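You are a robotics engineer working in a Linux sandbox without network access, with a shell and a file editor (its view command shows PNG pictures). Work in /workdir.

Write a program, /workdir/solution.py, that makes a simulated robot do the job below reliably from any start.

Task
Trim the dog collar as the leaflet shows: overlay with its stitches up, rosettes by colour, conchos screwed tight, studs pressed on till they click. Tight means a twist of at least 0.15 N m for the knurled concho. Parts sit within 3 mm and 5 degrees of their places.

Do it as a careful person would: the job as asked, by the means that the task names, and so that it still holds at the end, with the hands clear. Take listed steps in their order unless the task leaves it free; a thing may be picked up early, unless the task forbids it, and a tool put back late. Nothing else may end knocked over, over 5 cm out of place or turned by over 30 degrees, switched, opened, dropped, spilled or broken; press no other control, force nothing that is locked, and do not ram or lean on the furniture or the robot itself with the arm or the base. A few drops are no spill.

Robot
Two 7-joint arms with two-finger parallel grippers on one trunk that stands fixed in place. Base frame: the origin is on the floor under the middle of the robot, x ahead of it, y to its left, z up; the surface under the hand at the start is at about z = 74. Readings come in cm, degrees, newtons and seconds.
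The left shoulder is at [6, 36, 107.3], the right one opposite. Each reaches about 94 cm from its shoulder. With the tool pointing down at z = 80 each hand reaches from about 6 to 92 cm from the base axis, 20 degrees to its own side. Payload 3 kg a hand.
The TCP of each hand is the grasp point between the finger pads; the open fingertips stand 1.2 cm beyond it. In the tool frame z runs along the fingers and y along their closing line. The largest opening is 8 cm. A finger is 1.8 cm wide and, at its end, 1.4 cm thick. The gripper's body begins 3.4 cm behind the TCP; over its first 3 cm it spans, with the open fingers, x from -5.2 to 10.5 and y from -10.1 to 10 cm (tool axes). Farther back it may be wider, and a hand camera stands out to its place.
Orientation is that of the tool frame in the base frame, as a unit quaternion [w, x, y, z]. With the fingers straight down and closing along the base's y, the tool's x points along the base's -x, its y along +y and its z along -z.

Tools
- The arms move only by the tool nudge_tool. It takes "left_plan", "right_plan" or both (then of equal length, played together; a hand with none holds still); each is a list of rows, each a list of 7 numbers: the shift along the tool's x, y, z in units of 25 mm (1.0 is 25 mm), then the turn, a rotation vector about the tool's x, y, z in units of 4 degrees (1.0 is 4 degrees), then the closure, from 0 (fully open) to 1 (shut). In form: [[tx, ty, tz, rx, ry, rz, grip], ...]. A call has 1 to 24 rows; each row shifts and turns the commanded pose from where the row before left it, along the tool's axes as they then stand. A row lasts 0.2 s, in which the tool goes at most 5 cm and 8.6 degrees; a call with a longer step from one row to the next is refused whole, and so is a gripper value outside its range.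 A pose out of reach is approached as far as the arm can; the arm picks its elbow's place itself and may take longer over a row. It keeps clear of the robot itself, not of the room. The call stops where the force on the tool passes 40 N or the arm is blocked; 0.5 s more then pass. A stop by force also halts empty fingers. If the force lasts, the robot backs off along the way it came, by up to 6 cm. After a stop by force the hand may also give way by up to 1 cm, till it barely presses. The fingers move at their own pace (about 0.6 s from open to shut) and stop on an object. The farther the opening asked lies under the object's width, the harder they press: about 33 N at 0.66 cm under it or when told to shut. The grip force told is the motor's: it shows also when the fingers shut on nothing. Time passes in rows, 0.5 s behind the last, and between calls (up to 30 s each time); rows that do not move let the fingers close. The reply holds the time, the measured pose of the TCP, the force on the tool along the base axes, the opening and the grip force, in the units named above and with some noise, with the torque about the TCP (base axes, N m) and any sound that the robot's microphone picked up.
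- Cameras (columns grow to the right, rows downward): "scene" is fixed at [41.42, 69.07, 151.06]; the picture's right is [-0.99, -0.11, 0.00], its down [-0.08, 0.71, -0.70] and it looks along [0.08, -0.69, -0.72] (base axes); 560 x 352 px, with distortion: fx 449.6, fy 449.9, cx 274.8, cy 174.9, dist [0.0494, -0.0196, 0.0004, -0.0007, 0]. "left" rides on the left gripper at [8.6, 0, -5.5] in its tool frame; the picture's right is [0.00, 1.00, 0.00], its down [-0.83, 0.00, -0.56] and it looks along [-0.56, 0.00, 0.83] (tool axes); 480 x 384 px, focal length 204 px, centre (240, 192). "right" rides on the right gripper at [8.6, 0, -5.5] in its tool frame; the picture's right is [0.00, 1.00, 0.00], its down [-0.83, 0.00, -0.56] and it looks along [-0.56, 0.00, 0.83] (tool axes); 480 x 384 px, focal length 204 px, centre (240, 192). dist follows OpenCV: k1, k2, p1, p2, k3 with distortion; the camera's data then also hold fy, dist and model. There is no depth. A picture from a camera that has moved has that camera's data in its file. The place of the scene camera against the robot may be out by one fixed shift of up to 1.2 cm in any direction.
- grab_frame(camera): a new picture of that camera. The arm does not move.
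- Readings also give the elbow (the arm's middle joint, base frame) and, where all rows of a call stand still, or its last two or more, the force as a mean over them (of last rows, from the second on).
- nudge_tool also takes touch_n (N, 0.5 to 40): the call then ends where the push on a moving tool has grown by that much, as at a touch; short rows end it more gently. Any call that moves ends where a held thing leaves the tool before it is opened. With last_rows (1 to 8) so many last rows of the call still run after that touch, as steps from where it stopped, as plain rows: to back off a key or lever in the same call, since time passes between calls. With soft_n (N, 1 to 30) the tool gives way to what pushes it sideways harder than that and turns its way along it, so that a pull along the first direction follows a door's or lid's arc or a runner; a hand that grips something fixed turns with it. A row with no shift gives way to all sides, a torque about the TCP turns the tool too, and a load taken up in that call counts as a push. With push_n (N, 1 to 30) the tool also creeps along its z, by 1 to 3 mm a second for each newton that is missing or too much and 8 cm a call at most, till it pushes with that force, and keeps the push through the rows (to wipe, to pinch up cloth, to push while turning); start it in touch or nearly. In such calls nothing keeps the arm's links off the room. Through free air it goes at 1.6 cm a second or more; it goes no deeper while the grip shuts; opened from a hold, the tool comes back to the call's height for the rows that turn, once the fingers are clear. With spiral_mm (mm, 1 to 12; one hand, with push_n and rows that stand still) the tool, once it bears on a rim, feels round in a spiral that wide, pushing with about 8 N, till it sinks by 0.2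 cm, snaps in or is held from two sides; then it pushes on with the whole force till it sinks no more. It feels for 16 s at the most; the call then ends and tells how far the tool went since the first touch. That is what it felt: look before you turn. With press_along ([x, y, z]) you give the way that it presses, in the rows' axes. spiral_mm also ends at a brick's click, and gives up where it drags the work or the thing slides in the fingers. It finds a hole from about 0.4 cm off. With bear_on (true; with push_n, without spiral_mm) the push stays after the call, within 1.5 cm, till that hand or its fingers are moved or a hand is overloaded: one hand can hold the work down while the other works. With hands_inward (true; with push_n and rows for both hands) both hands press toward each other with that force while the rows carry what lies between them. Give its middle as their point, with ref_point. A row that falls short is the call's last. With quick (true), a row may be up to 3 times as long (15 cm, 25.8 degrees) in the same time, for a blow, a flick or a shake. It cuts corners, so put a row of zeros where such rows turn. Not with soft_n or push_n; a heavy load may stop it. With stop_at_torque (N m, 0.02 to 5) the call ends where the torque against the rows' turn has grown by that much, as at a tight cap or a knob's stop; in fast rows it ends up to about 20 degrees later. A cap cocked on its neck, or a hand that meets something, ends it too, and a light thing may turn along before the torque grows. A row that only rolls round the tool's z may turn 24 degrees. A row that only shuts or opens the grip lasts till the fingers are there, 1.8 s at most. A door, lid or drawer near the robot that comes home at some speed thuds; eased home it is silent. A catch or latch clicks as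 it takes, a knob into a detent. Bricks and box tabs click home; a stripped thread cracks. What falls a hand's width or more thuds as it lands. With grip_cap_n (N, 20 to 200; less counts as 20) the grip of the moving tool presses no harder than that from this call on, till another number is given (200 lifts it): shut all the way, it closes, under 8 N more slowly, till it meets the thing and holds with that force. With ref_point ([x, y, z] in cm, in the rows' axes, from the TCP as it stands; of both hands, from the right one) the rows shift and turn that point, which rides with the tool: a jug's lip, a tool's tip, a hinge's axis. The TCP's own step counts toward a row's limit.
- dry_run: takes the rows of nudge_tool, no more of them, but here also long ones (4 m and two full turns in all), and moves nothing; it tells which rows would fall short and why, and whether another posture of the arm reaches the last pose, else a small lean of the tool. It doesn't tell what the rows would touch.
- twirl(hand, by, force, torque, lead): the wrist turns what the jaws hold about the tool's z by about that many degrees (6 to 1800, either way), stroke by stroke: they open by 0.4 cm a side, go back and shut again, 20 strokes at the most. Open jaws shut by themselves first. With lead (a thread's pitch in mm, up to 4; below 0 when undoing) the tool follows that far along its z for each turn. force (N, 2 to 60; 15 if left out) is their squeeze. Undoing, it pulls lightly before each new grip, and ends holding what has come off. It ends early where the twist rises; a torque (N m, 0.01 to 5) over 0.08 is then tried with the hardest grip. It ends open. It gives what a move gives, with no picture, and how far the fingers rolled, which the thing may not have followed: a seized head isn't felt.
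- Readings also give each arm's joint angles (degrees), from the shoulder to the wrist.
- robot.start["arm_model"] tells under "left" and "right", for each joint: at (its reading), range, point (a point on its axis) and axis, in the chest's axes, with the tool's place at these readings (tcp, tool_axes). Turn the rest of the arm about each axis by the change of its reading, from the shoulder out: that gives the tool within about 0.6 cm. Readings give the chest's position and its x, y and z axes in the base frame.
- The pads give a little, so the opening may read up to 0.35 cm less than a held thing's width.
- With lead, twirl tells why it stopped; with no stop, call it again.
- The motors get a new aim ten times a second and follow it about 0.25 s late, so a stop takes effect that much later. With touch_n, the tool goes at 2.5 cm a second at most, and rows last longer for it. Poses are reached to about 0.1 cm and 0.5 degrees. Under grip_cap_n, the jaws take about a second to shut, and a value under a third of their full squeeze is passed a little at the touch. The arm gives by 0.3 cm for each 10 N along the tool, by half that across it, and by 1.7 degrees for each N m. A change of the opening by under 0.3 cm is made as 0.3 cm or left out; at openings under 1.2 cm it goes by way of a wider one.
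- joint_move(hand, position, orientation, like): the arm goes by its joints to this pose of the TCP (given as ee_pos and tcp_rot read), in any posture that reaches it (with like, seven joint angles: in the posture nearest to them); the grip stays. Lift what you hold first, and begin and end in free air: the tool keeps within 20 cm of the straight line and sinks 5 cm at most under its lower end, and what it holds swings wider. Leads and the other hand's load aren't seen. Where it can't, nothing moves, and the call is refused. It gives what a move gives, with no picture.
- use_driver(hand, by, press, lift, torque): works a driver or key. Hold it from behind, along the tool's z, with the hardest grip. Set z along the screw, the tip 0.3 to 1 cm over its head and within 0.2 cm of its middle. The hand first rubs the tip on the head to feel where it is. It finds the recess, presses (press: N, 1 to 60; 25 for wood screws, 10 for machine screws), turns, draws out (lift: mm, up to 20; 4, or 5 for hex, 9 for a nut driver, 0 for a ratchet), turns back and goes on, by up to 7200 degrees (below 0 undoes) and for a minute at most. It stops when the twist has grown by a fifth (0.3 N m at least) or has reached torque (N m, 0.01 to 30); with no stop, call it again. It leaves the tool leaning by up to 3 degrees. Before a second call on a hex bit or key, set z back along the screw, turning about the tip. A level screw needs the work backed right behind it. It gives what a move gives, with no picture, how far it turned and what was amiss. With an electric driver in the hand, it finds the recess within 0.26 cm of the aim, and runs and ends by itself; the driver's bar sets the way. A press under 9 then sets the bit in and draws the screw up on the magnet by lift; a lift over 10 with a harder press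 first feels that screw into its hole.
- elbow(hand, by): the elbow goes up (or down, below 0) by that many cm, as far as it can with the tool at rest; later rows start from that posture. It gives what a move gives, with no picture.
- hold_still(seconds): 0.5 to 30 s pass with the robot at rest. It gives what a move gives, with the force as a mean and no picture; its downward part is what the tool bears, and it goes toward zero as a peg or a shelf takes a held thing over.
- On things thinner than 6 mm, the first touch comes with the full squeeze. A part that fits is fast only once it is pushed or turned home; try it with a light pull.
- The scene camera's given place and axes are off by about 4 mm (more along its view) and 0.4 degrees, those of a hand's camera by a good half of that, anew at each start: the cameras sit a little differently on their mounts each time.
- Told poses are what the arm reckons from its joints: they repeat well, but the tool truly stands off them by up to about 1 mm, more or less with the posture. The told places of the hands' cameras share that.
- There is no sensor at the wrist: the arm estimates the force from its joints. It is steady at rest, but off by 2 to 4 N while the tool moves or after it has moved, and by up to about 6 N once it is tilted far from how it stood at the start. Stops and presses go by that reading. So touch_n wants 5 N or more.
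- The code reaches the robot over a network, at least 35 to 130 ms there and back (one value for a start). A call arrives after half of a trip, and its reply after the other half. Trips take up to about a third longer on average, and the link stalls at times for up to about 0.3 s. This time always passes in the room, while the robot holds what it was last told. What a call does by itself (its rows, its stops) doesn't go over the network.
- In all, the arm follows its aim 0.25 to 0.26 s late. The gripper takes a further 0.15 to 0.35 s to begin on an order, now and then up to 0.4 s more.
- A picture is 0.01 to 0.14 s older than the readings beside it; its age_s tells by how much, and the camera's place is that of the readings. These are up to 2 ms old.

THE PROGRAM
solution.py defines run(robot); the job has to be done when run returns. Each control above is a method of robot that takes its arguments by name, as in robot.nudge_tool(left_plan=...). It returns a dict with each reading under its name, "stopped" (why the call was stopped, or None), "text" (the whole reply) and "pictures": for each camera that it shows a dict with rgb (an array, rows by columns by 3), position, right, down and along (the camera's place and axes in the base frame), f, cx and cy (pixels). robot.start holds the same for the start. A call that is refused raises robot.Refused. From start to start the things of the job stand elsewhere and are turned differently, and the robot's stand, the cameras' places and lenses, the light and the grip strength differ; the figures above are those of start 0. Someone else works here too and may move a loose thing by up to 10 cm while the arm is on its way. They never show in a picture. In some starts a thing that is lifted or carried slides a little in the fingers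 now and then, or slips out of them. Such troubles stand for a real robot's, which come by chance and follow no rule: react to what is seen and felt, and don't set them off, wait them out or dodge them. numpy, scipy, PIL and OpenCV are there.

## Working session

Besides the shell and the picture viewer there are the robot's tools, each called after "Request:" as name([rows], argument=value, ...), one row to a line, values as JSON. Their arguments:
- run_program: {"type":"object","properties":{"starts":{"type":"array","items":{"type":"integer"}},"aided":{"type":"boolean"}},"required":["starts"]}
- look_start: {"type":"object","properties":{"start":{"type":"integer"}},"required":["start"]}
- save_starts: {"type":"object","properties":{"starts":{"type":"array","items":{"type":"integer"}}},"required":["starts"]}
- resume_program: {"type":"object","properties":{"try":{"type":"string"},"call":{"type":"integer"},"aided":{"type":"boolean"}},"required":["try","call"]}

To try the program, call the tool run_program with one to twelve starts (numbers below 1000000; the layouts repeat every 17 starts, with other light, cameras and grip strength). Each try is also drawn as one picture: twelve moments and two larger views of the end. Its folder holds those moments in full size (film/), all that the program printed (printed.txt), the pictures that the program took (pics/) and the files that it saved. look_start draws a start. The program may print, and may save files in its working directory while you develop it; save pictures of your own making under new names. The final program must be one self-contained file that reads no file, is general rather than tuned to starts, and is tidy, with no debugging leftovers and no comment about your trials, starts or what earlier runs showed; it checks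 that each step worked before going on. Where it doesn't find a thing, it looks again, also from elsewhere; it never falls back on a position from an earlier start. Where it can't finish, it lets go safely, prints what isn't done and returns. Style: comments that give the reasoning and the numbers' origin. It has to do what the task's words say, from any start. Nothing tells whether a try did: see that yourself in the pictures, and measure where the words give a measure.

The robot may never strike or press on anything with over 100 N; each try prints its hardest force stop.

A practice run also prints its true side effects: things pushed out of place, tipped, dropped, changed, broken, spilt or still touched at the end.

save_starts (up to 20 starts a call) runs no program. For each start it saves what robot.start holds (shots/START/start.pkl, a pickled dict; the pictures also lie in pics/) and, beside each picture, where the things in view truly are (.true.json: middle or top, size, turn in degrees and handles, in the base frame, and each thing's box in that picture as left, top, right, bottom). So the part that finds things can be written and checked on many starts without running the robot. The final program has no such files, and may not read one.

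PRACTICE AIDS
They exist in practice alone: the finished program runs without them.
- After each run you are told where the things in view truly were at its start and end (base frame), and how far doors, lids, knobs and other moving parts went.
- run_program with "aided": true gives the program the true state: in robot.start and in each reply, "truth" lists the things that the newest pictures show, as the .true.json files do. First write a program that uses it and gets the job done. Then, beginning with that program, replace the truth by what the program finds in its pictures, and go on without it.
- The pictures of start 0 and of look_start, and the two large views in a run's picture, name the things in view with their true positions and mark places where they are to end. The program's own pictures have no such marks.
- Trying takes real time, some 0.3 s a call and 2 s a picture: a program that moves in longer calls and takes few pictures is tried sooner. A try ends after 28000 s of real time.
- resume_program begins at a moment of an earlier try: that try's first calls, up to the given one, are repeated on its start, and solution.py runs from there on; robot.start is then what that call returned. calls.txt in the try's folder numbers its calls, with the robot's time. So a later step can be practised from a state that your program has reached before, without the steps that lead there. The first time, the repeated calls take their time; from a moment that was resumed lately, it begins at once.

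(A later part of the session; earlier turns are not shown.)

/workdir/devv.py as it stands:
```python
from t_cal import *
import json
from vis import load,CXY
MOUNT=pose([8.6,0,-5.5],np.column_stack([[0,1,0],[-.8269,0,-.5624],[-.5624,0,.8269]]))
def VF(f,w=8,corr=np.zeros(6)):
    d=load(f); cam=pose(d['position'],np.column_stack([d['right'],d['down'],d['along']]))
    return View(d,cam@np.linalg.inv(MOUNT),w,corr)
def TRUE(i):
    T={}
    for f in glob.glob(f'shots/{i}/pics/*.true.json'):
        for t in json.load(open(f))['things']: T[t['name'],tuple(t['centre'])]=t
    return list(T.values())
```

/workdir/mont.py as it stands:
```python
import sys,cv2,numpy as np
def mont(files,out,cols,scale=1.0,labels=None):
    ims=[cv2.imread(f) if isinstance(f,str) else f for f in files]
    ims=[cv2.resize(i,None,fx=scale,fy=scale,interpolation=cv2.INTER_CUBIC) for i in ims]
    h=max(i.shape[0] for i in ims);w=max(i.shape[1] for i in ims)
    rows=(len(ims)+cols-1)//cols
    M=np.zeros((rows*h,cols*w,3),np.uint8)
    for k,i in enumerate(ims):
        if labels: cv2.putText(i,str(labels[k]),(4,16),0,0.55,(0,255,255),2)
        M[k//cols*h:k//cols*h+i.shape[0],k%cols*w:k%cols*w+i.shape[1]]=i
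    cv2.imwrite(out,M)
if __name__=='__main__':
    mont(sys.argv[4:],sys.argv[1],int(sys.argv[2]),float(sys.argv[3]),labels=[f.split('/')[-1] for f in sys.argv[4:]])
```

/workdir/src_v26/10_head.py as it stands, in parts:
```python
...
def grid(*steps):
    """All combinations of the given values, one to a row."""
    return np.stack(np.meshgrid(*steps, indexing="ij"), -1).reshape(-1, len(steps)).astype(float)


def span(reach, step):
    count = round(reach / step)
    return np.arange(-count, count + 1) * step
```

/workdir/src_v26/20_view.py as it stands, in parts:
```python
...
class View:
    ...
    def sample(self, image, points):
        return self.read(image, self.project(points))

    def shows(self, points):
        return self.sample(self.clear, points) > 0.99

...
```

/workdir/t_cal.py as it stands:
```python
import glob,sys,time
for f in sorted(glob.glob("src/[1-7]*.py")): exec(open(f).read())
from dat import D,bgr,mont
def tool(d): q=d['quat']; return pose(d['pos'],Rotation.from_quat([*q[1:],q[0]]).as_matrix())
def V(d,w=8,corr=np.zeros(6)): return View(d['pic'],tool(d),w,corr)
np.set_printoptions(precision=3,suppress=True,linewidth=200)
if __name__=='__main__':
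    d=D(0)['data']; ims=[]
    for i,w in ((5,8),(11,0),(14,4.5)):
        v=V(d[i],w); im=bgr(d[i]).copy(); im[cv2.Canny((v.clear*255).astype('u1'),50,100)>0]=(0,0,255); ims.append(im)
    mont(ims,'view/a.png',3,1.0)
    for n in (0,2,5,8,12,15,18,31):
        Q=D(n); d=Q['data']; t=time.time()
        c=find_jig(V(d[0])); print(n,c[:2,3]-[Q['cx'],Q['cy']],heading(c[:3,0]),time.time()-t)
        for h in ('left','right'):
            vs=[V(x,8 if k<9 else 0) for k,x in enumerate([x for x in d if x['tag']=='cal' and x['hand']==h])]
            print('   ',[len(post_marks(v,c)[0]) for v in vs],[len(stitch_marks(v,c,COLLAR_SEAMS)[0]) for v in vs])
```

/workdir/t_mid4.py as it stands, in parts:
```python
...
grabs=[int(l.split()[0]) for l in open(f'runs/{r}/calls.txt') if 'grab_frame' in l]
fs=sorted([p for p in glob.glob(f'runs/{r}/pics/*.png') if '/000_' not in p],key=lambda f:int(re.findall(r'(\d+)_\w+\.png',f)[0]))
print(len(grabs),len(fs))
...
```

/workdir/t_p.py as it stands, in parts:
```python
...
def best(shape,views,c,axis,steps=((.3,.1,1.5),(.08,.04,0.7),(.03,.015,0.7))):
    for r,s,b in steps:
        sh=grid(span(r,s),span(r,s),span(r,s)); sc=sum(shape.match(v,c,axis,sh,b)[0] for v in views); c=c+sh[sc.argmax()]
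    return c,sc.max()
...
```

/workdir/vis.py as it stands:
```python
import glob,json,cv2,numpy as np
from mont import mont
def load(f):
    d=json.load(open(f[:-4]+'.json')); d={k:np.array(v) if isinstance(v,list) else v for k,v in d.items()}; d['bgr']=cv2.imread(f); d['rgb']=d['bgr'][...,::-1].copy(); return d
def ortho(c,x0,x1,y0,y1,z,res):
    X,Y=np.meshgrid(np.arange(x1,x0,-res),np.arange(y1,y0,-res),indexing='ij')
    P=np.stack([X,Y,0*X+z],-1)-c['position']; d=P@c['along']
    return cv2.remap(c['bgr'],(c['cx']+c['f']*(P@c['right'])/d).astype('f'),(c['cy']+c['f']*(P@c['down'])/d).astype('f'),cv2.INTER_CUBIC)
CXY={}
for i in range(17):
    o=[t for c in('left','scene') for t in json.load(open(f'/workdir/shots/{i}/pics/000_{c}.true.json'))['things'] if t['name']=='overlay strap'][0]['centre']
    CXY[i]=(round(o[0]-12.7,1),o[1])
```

```bash
cd /workdir && for d in runs/023_* runs/024_*; do echo "== $d"; grep -E 'DROP|^find|Once more|trimmed|Not fin|DONE|STUCK' $d/log.txt | cut -c1-210 | head -9; done; cat dev_tail.py
```

```text
== runs/023_start10
find (array([12.6 , -0.05,  0.6 ]), np.float64(0.1)) TRUE overlay  d=[12.61 -0.04  0.9 ] tilt 0 yaw -90.0
Once more: induced.
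find (array([11.33, -0.  ,  0.6 ]), np.float64(0.2)) TRUE overlay  d=[11.56  0.06  0.84] tilt 0 yaw -90.0
DROP overlay [1.71 0.02 5.15] 0.85
Once more: induced drop.
find (array([ 1.57, -0.1 ,  0.6 ]), np.float64(-0.1)) TRUE overlay  d=[1.86 0.06 0.54] tilt 0 yaw -90.0
Once more: the fingers met something at the overlay.
find (array([ 1.56, -0.15,  0.6 ]), np.float64(-0.2)) TRUE overlay  d=[1.86 0.06 0.54] tilt 0 yaw -90.0
Once more: the fingers met something at the overlay.
== runs/023_start13
find (array([12.48, -0.1 ,  0.6 ]), np.float64(-0.1)) TRUE overlay  d=[12.72  0.14  0.87] tilt 0 yaw -90.0
Once more: induced.
find (array([11.6, -0. ,  0.6]), np.float64(0.0)) TRUE overlay  d=[11.82  0.24  0.87] tilt 0 yaw -90.0
DROP overlay [9.97 0.05 5.15] 0.15
Once more: induced drop.
find (array([9.99, 0.22, 0.6 ]), np.float64(3.6)) TRUE overlay  d=[10.12  0.24  1.07] tilt 1 yaw -86.0
DROP overlay [1.51 0.04 5.15] 0.85
Once more: induced drop.
find (array([1.74, 0.01, 0.6 ]), np.float64(0.9)) TRUE overlay  d=[2.02 0.24 0.57] tilt 2 yaw -89.0
== runs/023_start16
find (array([12.42, -0.05,  0.6 ]), np.float64(-0.2)) TRUE overlay  d=[12.68 -0.13  0.87] tilt 0 yaw -90.0
Once more: induced.
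find (array([11.53, -0.  ,  0.6 ]), np.float64(0.2)) TRUE overlay  d=[11.78 -0.13  0.87] tilt 0 yaw -90.0
DROP overlay [ 5.88 -0.01  5.14] 0.5
Once more: induced drop.
find (array([ 4.97, -0.15,  0.6 ]), np.float64(0.1)) TRUE overlay  d=[ 4.98 -0.13  0.77] tilt 31 yaw -90.0
Once more: the overlay's holes and stitches aren't where it was seen.
find (array([ 4.91, -0.05,  0.6 ]), np.float64(0.2)) TRUE overlay  d=[ 4.98 -0.13  0.77] tilt 31 yaw -90.0
Once more: the overlay's holes and stitches aren't where it was seen.
== runs/023_start3
find (array([12.53, -0.05,  0.6 ]), np.float64(0.0)) TRUE overlay  d=[12.79 -0.13  0.91] tilt 0 yaw -90.0
Once more: induced.
find (array([11.66,  0.  ,  0.6 ]), np.float64(-0.1)) TRUE overlay  d=[11.75  0.13  0.91] tilt 0 yaw -90.0
DROP overlay [9.95 0.05 5.15] 0.15
Once more: induced drop.
find (array([9.94, 0.2 , 0.6 ]), np.float64(3.2)) TRUE overlay  d=[9.95 0.13 1.11] tilt 1 yaw -86.0
DROP overlay [3.02 0.02 5.15] 0.7
Once more: induced drop.
find (array([2.63, 0.07, 0.6 ]), np.float64(4.5)) TRUE overlay  d=[2.85 0.13 0.61] tilt 2 yaw -85.0
== runs/023_start4
find (array([12.55, -0.15,  0.6 ]), np.float64(-0.1)) TRUE overlay  d=[12.75  0.15  0.9 ] tilt 0 yaw -90.0
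Once more: induced.
find (array([11.4 , -0.15,  0.6 ]), np.float64(-0.6)) TRUE overlay  d=[11.65  0.15  0.9 ] tilt 0 yaw -90.0
DROP overlay [9.84 0.07 5.14] 0.15
Once more: induced drop.
find (array([10.47, -0.18,  0.6 ]), np.float64(-2.5)) TRUE overlay  d=[10.65  0.05  0.9 ] tilt 22 yaw -92.0
Once more: the overlay's holes and stitches aren't where it was seen.
find (array([10.45, -0.18,  0.6 ]), np.float64(-2.6)) TRUE overlay  d=[10.65  0.05  0.9 ] tilt 22 yaw -92.0
Once more: the overlay's holes and stitches aren't where it was seen.
== runs/023_start6
find (array([12.48, -0.05,  0.6 ]), np.float64(0.2)) TRUE overlay  d=[12.69 -0.1   0.88] tilt 0 yaw -90.0
Once more: induced.
find (array([11.45,  0.05,  0.6 ]), np.float64(0.1)) TRUE overlay  d=[11.69  0.    0.88] tilt 0 yaw -90.0
DROP overlay [3.49 0.03 5.16] 0.7
Once more: induced drop.
find (array([3.22, 0.  , 0.6 ]), np.float64(1.6)) TRUE overlay  d=[ 3.49 -0.1   0.48] tilt 11 yaw -88.0
Once more: the overlay's holes and stitches aren't where it was seen.
find (array([3.23, 0.01, 0.6 ]), np.float64(1.7)) TRUE overlay  d=[ 3.49 -0.1   0.48] tilt 11 yaw -88.0
Once more: the overlay's holes and stitches aren't where it was seen.
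== runs/023_start8
find (array([12.54, -0.05,  0.6 ]), np.float64(0.0)) TRUE overlay  d=[12.75 -0.11  0.87] tilt 0 yaw -90.0
Once more: induced.
find (array([11.5, -0. ,  0.6]), np.float64(0.6)) TRUE overlay  d=[11.75 -0.11  0.87] tilt 0 yaw -89.0
DROP overlay [9.91 0.   5.14] 0.15
Once more: induced drop.
find None TRUE overlay  d=[ 9.95 -0.11  0.67] tilt 22 yaw -90.0
find None TRUE overlay  d=[ 9.95 -0.11  0.67] tilt 22 yaw -90.0
find None TRUE overlay  d=[ 9.95 -0.11  0.67] tilt 22 yaw -90.0
find None TRUE overlay  d=[ 9.95 -0.11  0.67] tilt 22 yaw -90.0
== runs/023_start9
find (array([12.4 , -0.05,  0.6 ]), np.float64(0.2)) TRUE overlay  d=[12.72 -0.12  0.85] tilt 0 yaw -90.0
Once more: induced.
find (array([11.51, -0.1 ,  0.6 ]), np.float64(0.2)) TRUE overlay  d=[11.82 -0.22  0.85] tilt 0 yaw -90.0
DROP overlay [ 1.79 -0.01  5.14] 0.85
Once more: induced drop.
find (array([ 1.6 , -0.15,  0.6 ]), np.float64(-1.1)) TRUE overlay  d=[ 1.82 -0.12  0.55] tilt 0 yaw -91.0
Once more: the fingers met something at the overlay.
find (array([ 1.6 , -0.16,  0.6 ]), np.float64(-1.1)) TRUE overlay  d=[ 1.82 -0.12  0.55] tilt 0 yaw -91.0
Once more: the fingers met something at the overlay.
== runs/024_start10
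find (array([12.58, -0.1 ,  0.6 ]), np.float64(0.0)) TRUE overlay  d=[12.61 -0.05  0.87] tilt 0 yaw -90.0
DROP overlay [1.72 0.01 5.15] 0.85
Once more: induced drop.
find (array([ 1.95, -0.42,  0.6 ]), np.float64(-2.7)) TRUE overlay  d=[ 2.15 -0.11  0.84] tilt 16 yaw -93.0
Once more: the overlay doesn't lie flat where it was seen.
find (array([ 1.96, -0.49,  0.6 ]), np.float64(-2.7)) TRUE overlay  d=[ 2.15 -0.11  0.84] tilt 16 yaw -93.0
Once more: the overlay doesn't lie flat where it was seen.
find (array([11.22,  1.5 ,  0.6 ]), np.float64(0.3)) TRUE overlay  d=[11.45  1.59  0.84] tilt 0 yaw -90.0
ALL DONE
== runs/024_start13
find (array([12.5, -0. ,  0.6]), np.float64(-0.1)) TRUE overlay  d=[12.71  0.13  0.89] tilt 0 yaw -90.0
DROP overlay [ 3.51 -0.01  5.15] 0.7
Once more: induced drop.
find (array([ 3.12, -0.13,  0.6 ]), np.float64(-3.6)) TRUE overlay  d=[3.41 0.23 0.59] tilt 10 yaw -94.0
Once more: the fingers didn't get the overlay by its sides.
find (array([ 3.98, -0.01,  0.6 ]), np.float64(-2.4)) TRUE overlay  d=[4.31 0.23 0.39] tilt 8 yaw -92.0
Once more: the fingers didn't get the overlay by its sides.
find (array([ 4.49, -0.  ,  0.6 ]), np.float64(-0.2)) TRUE overlay  d=[4.91 0.23 0.09] tilt 0 yaw -90.0
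Once more: the fingers didn't get the overlay by its sides.
== runs/024_start16
find (array([12.47, -0.05,  0.6 ]), np.float64(-0.2)) TRUE overlay  d=[12.67 -0.13  0.87] tilt 0 yaw -90.0
DROP overlay [ 3.45 -0.02  5.17] 0.7
Once more: induced drop.
find (array([3.21, 0.14, 0.6 ]), np.float64(3.6)) TRUE overlay  d=[ 3.47 -0.03  0.47] tilt 9 yaw -86.0
Once more: the fingers didn't get the overlay by its sides.
find (array([4.33, 0.1 , 0.6 ]), np.float64(0.2)) TRUE overlay  d=[4.77 0.07 0.07] tilt 0 yaw -90.0
Once more: the fingers didn't get the overlay by its sides.
find (array([4.31, 0.1 , 0.6 ]), np.float64(0.4)) TRUE overlay  d=[4.77 0.07 0.07] tilt 0 yaw -90.0
Once more: the fingers didn't get the overlay by its sides.
== runs/024_start3
find (array([12.53, -0.1 ,  0.6 ]), np.float64(0.1)) TRUE overlay  d=[12.78 -0.14  0.89] tilt 0 yaw -90.0
DROP overlay [ 0.59 -0.01  5.15] 0.95
Once more: induced drop.
find (array([ 1.11, -0.05,  0.6 ]), np.float64(0.0)) TRUE overlay  d=[1.15 0.14 1.29] tilt 34 yaw -90.0
Once more: the overlay doesn't lie flat where it was seen.
find (array([ 1.1, -0. ,  0.6]), np.float64(-0.0)) TRUE overlay  d=[1.15 0.14 1.29] tilt 34 yaw -90.0
Once more: the fingers didn't get the overlay by its sides.
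find None TRUE overlay  d=[1.25 0.14 1.79] tilt 90 yaw -89.0
find (array([ 1.55, -0.05,  0.6 ]), np.float64(0.7)) TRUE overlay  d=[1.25 0.14 1.79] tilt 90 yaw -89.0
== runs/024_start4
find (array([12.55, -0.2 ,  0.6 ]), np.float64(0.0)) TRUE overlay  d=[12.75  0.15  0.92] tilt 0 yaw -90.0
DROP overlay [ 8.11 -0.    5.16] 0.3
Once more: induced drop.
find (array([8.52, 0.4 , 0.6 ]), np.float64(2.7)) TRUE overlay  d=[8.75 0.25 1.02] tilt 9 yaw -86.0
Once more: the overlay doesn't lie flat on the collar.
find (array([-0.27, -0.4 ,  0.6 ]), np.float64(-0.0)) TRUE overlay  d=[-0.15 -0.05  0.62] tilt 0 yaw -90.0
ALL DONE
== runs/024_start6
find (array([12.46, -0.  ,  0.6 ]), np.float64(0.2)) TRUE overlay  d=[12.7  -0.09  0.87] tilt 0 yaw -90.0
DROP overlay [8.23 0.03 5.15] 0.3
Once more: induced drop.
find (array([ 9.07, -0.2 ,  0.6 ]), np.float64(-0.2)) TRUE overlay  d=[ 9.4  -0.19  0.67] tilt 24 yaw -90.0
Once more: the overlay doesn't lie flat where it was seen.
find (array([ 9.08, -0.15,  0.6 ]), np.float64(-0.2)) TRUE overlay  d=[ 9.4  -0.19  0.67] tilt 24 yaw -90.0
Once more: the fingers didn't get the overlay by its sides.
find (array([ 9.69, -0.2 ,  0.6 ]), np.float64(-0.6)) TRUE overlay  d=[ 9.5  -0.19  1.27] tilt 90 yaw -90.0
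Once more: the fingers didn't get the overlay by its sides.
== runs/024_start8
find (array([12.57, -0.05,  0.6 ]), np.float64(0.2)) TRUE overlay  d=[12.75 -0.1   0.88] tilt 0 yaw -90.0
DROP overlay [9.93 0.   5.15] 0.15
Once more: induced drop.
find (array([9.85, 0.  , 0.6 ]), np.float64(-0.8)) TRUE overlay  d=[10.05 -0.    0.68] tilt 21 yaw -91.0
Once more: the overlay has shifted in the fingers.
find (array([11.69, -0.05,  0.6 ]), np.float64(-0.3)) TRUE overlay  d=[11.85 -0.1   0.88] tilt 0 yaw -91.0
ALL DONE
== runs/024_start9
find (array([12.45, -0.05,  0.6 ]), np.float64(-0.0)) TRUE overlay  d=[12.7  -0.14  0.87] tilt 0 yaw -90.0
DROP overlay [ 3.5  -0.01  5.16] 0.7
Once more: induced drop.
find (array([2.98, 0.1 , 0.6 ]), np.float64(2.8)) TRUE overlay  d=[ 3.3  -0.14  0.57] tilt 10 yaw -86.0
Once more: the overlay doesn't lie flat where it was seen.
find (array([2.97, 0.1 , 0.6 ]), np.float64(2.8)) TRUE overlay  d=[ 3.3  -0.14  0.57] tilt 10 yaw -86.0
Once more: the overlay doesn't lie flat where it was seen.
find (array([11.5 , -1.65,  0.6 ]), np.float64(0.7)) TRUE overlay  d=[11.7  -1.74  0.87] tilt 0 yaw -89.0
ALL DONE
def _wrap(cls, name, after=None):
    f = getattr(cls, name)
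    def g(self, *a, **k):
        r = f(self, *a, **k)
        after(self, r, a, k)
        return r
    setattr(cls, name, g)
TRUTH = {}
def _near(p, word=''):
    c = [t for t in TRUTH.get('last', []) if word in t['name']]
    if not c: return ''
    t = min(c, key=lambda t: np.linalg.norm(np.array(t['centre']) - p)); return f"TRUE {t['name'][:8]} d={np.array(t['centre']) - p} tilt {t['tilt']} yaw {t['yaw']}"
class Spy:
    def __init__(s, r): s.r = r; s.start = r.start; s.Refused = r.Refused; s.n = 0
    def __getattr__(s, k):
        def f(**kw):
            s.n += 1; rep = getattr(s.r, k)(**kw)
            if k == 'grab_frame':
                TRUTH['last'] = rep.get('truth', []); TRUTH['pic'] = s.n
            if k in ('twirl', 'joint_move') or rep.get('heard') or 'spiral_mm' in kw or (k != 'dry_run' and rep.get('stopped') and 'as much as was asked' not in rep['stopped']):
                h = kw.get('hand') or ('left' if 'left_plan' in kw else 'right')
                extra = [l for l in rep['text'].split('\n') if not l.startswith(('left', 'right', 'chest', 'truth', 't:'))]
                if k == 'twirl': extra.append(rep.get('fingers rolled', 'NOKEY'))
                print(f"   #{s.n} {k} t{rep['t']:.0f}", rep[h + '_ee_pos'], 'F', rep[h + '_force'], 'w', rep[h + '_grip_width'], extra)
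            return rep
        return f
def _p(job, *a): print(f"#{job.robot.n} t{job.arm.reply['t']:.0f} {time.strftime('%M:%S')} {job.arm.name[0]}", *a)
_wrap(Job, 'calibrate', lambda j, r, a, k: _p(j, 'cal', a[0].correction, 'mid %.2f' % a[0].middle, a[0].bench.collar[:3, 3], 'yaw %.2f' % heading(a[0].bench.collar[:3, 0])))
_wrap(Job, 'read_colours', lambda j, r, a, k: _p(j, 'colours', j.colours))
_wrap(Job, 'survey', lambda j, r, a, k: _p(j, 'loose', ' '.join('%s(%d,%d)%.1f' % (p.kind[:3], *j.arm.bench.local(p.centre)[:2].round(), p.likeness) for p in j.loose)))
_wrap(Job, 'inspect', lambda j, r, a, k: _p(j, 'inspect', a[0].kind, r[0].centre, 'tilt %.0f hd %.0f' % (angle_between(r[0].axis, UP), heading(r[0].axis)), np.array([likeness(KINDS[a[0].kind].shape, v, r[0]) for v in r[1]]), _near(r[0].centre)))
def _gr(arm, r, a, k):
    _p(JOB[0], 'pick', arm.held.centre, arm.held.axis, 'yaw %.0f pitch %.0f' % (arm.yaw_of(arm.tool), np.degrees(np.arcsin(arm.tool[2, 0]))), 'w', arm.held_width, arm.reading('grasp_force'), 'j56', arm.reading('joint angles')[4:6])
JOB = []
_wrap(Arm, 'grasp', _gr)
_wrap(Job, 'put_down', lambda j, r, a, k: _p(j, 'put_down', j.loose[-1].centre, 'pitch %.0f' % np.degrees(np.arcsin(j.arm.tool[2, 0])), 'j56', j.arm.reading('joint angles')[4:6]))
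_wrap(Job, 'see_collar', lambda j, r, a, k: j.arm.held and TRUTH.update(held=(j.arm.bench.local(j.collar[:3, 3]), _near(apply(j.arm.tool, j.arm.held.centre)))))
_wrap(Job, 'thread_on', lambda j, r, a, k: _p(j, 'thread', r, 'sunk %.2f of %.2f' % (a[0][2, 3] - j.arm.tool[2, 3], a[1]), 'col', *TRUTH.get('held', [])))
LIK = []
_lik = likeness
def likeness(*a, **k):
    r = _lik(*a, **k); LIK.append(round(float(r), 2)); return r
_gu = Job.gap_under
def _gu2(self, *a):
    LIK.clear(); return _gu(self, *a)
Job.gap_under = _gu2
_wrap(Job, 'gap_under', lambda j, r, a, k: _p(j, 'sat', a[1], r and '%.2f' % r, LIK, _near(j.post(a[1], MOUNTS[a[0]].seat + a[0].height / 2))))
_wrap(Job, 'mount_overlay', lambda j, r, a, k: _p(j, 'overlay', _near(j.post(0, 0.15), 'overlay')))
def work(job):
    job.prepare(); job.lay_overlay(); job.set_rosettes(); job.screw_conchos(); job.press_studs()
def run(robot):
    import traceback
    devlog()
    job = Job(Spy(robot)); JOB.append(job)
    try: work(job); print('ALL DONE')
    except Exception: print(traceback.format_exc())
    job.withdraw()
    print(job.arm.reply['t'], file=sys.__stdout__)
```

```bash
cd /workdir && ls runs/034_start269/pics | sed -n 20,50p | tr '\n' ' '; python3 mont.py view/a.png 3 1.0 $(ls runs/034_start269/pics/*.png | sed -n '28,39p')
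```

```text
035_left.png 038_left.json 038_left.png 042_left.json 042_left.png 045_left.json 045_left.png 052_right.json 052_right.png 063_right.json 063_right.png 067_right.json 067_right.png 070_right.json 070_right.png 074_right.json 074_right.png 077_right.json 077_right.png 081_right.json 081_right.png 084_right.json 084_right.png 089_right.json 089_right.png 093_right.json 093_right.png 096_right.json 096_right.png 100_right.json 100_right.png 
```

View /workdir/view/a.png

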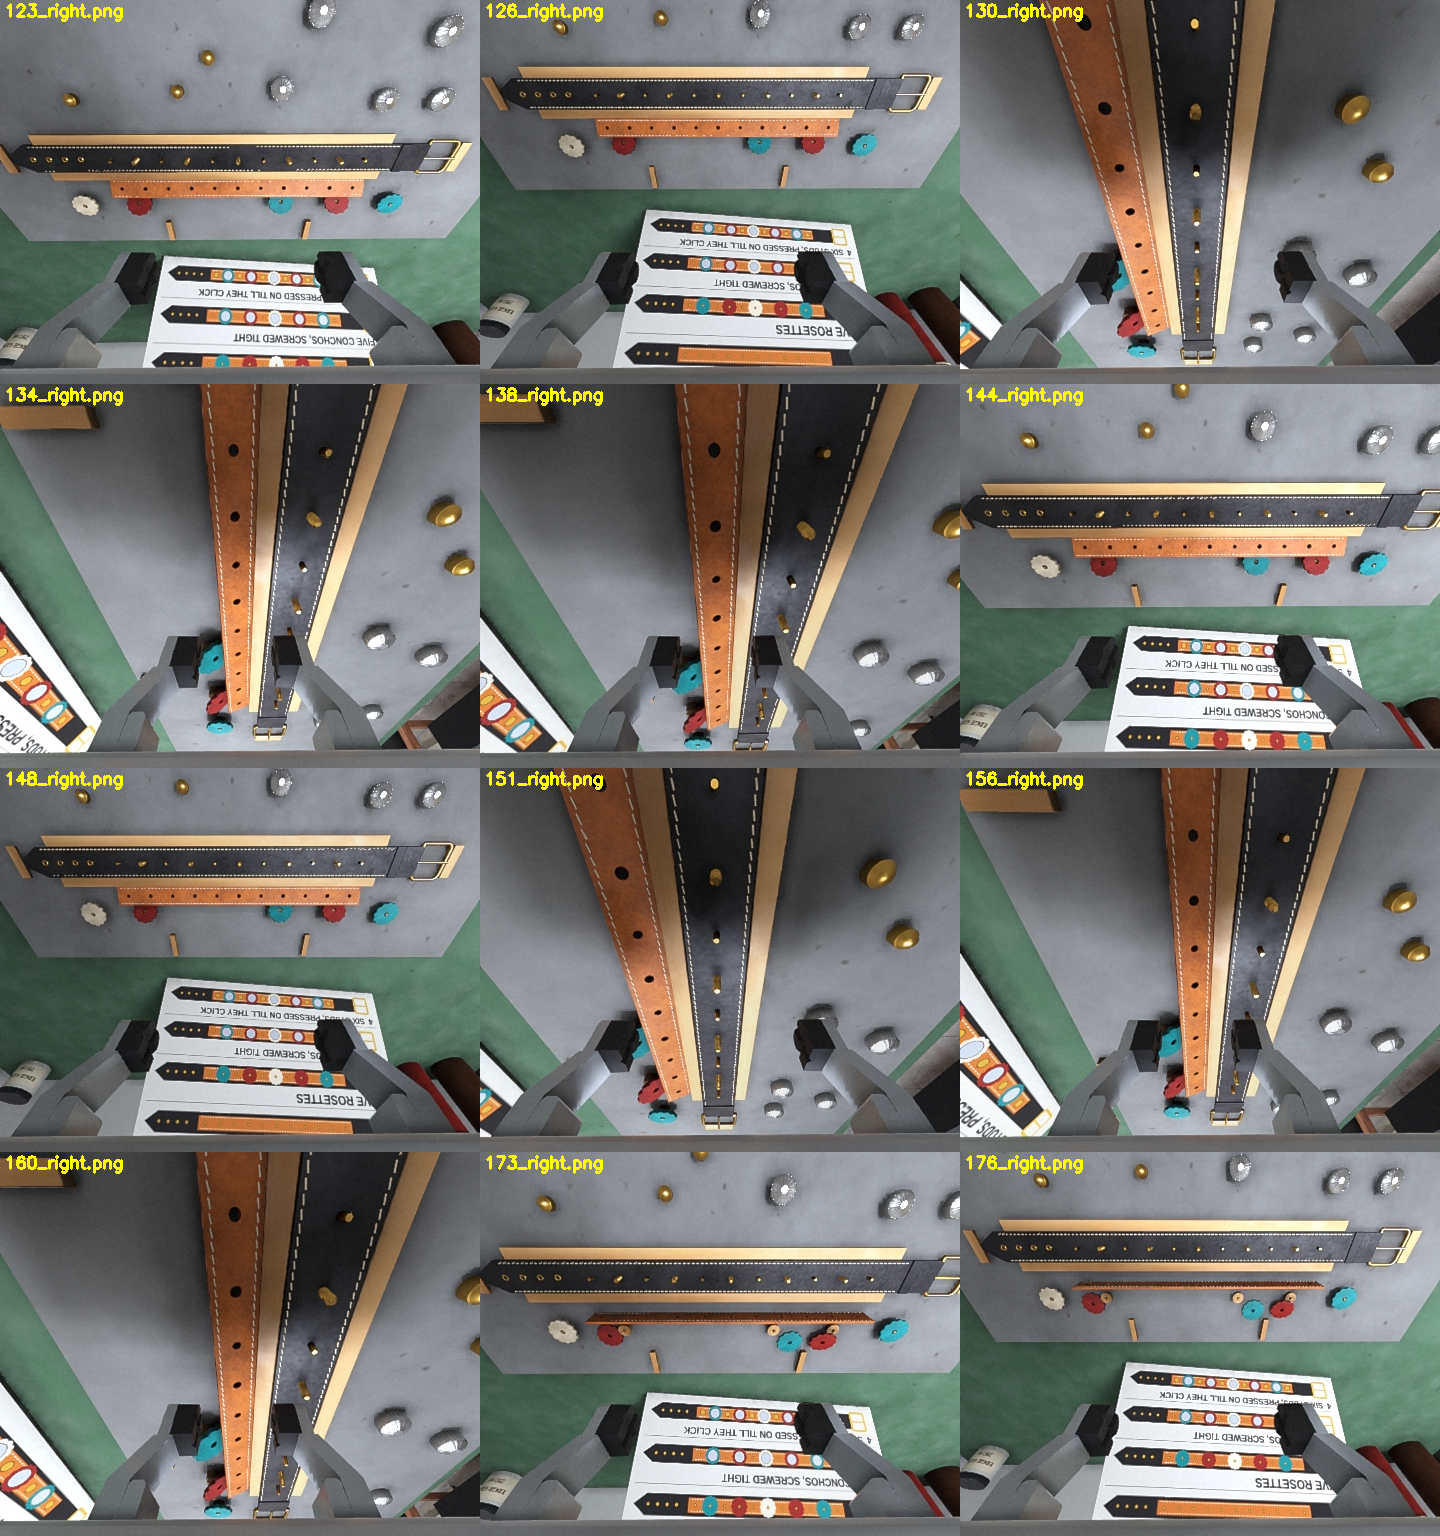

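```bash
cd /workdir && cat > t_rest.py <<'E'
from devv import *
import re,os
ims=[]
for r in ('034_start257','034_start262','034_start260'):
  s=int(r.split('start')[1]); cx,cy=CXY[s%17]
  fs=sorted([f for f in glob.glob(f'runs/{r}/pics/*.png') if 'scene' not in f],key=lambda f:int(re.findall(r'(\d+)_\w+\.png',f)[0]))
  for y0 in (-8,8):
    c=np.array([cx+12.7,cy+y0,76.15]); best=None
    for f in fs[28:]:
        v=VF(f,4)
        if v.shows(c+grid((-3,0,3),(-2,0,2),(0,))).all():
            d=np.linalg.norm(v.eye-c)
            if best is None or d<best[0]: best=(d,f,v)
    d,f,v=best
    pts=np.array([cx,cy+y0,76.15])+grid(np.arange(4,17,0.025),span(4,0.025),[0])
    im=v.sample(v.rgb,pts).reshape(520,-1,3)[...,::-1].astype('u1').copy()
    for x in range(5,17): cv2.line(im,(0,(x-4)*40),(30,(x-4)*40),(0,255,255)); cv2.putText(im,str(x),(32,(x-4)*40+4),0,.4,(0,255,255))
    cv2.line(im,(160,0),(160,20),(0,255,255)); cv2.putText(im,f'{s} y{y0} eye {(v.eye-[cx,cy,75.4]).round(1)}',(50,30),0,.4,(255,255,255))
    ims.append(im)
cv2.imwrite('view/a.png',np.vstack([np.hstack(ims[:3]),np.hstack(ims[3:])]))
E
timeout 250 python3 t_rest.py
```

```text
(no output)
```

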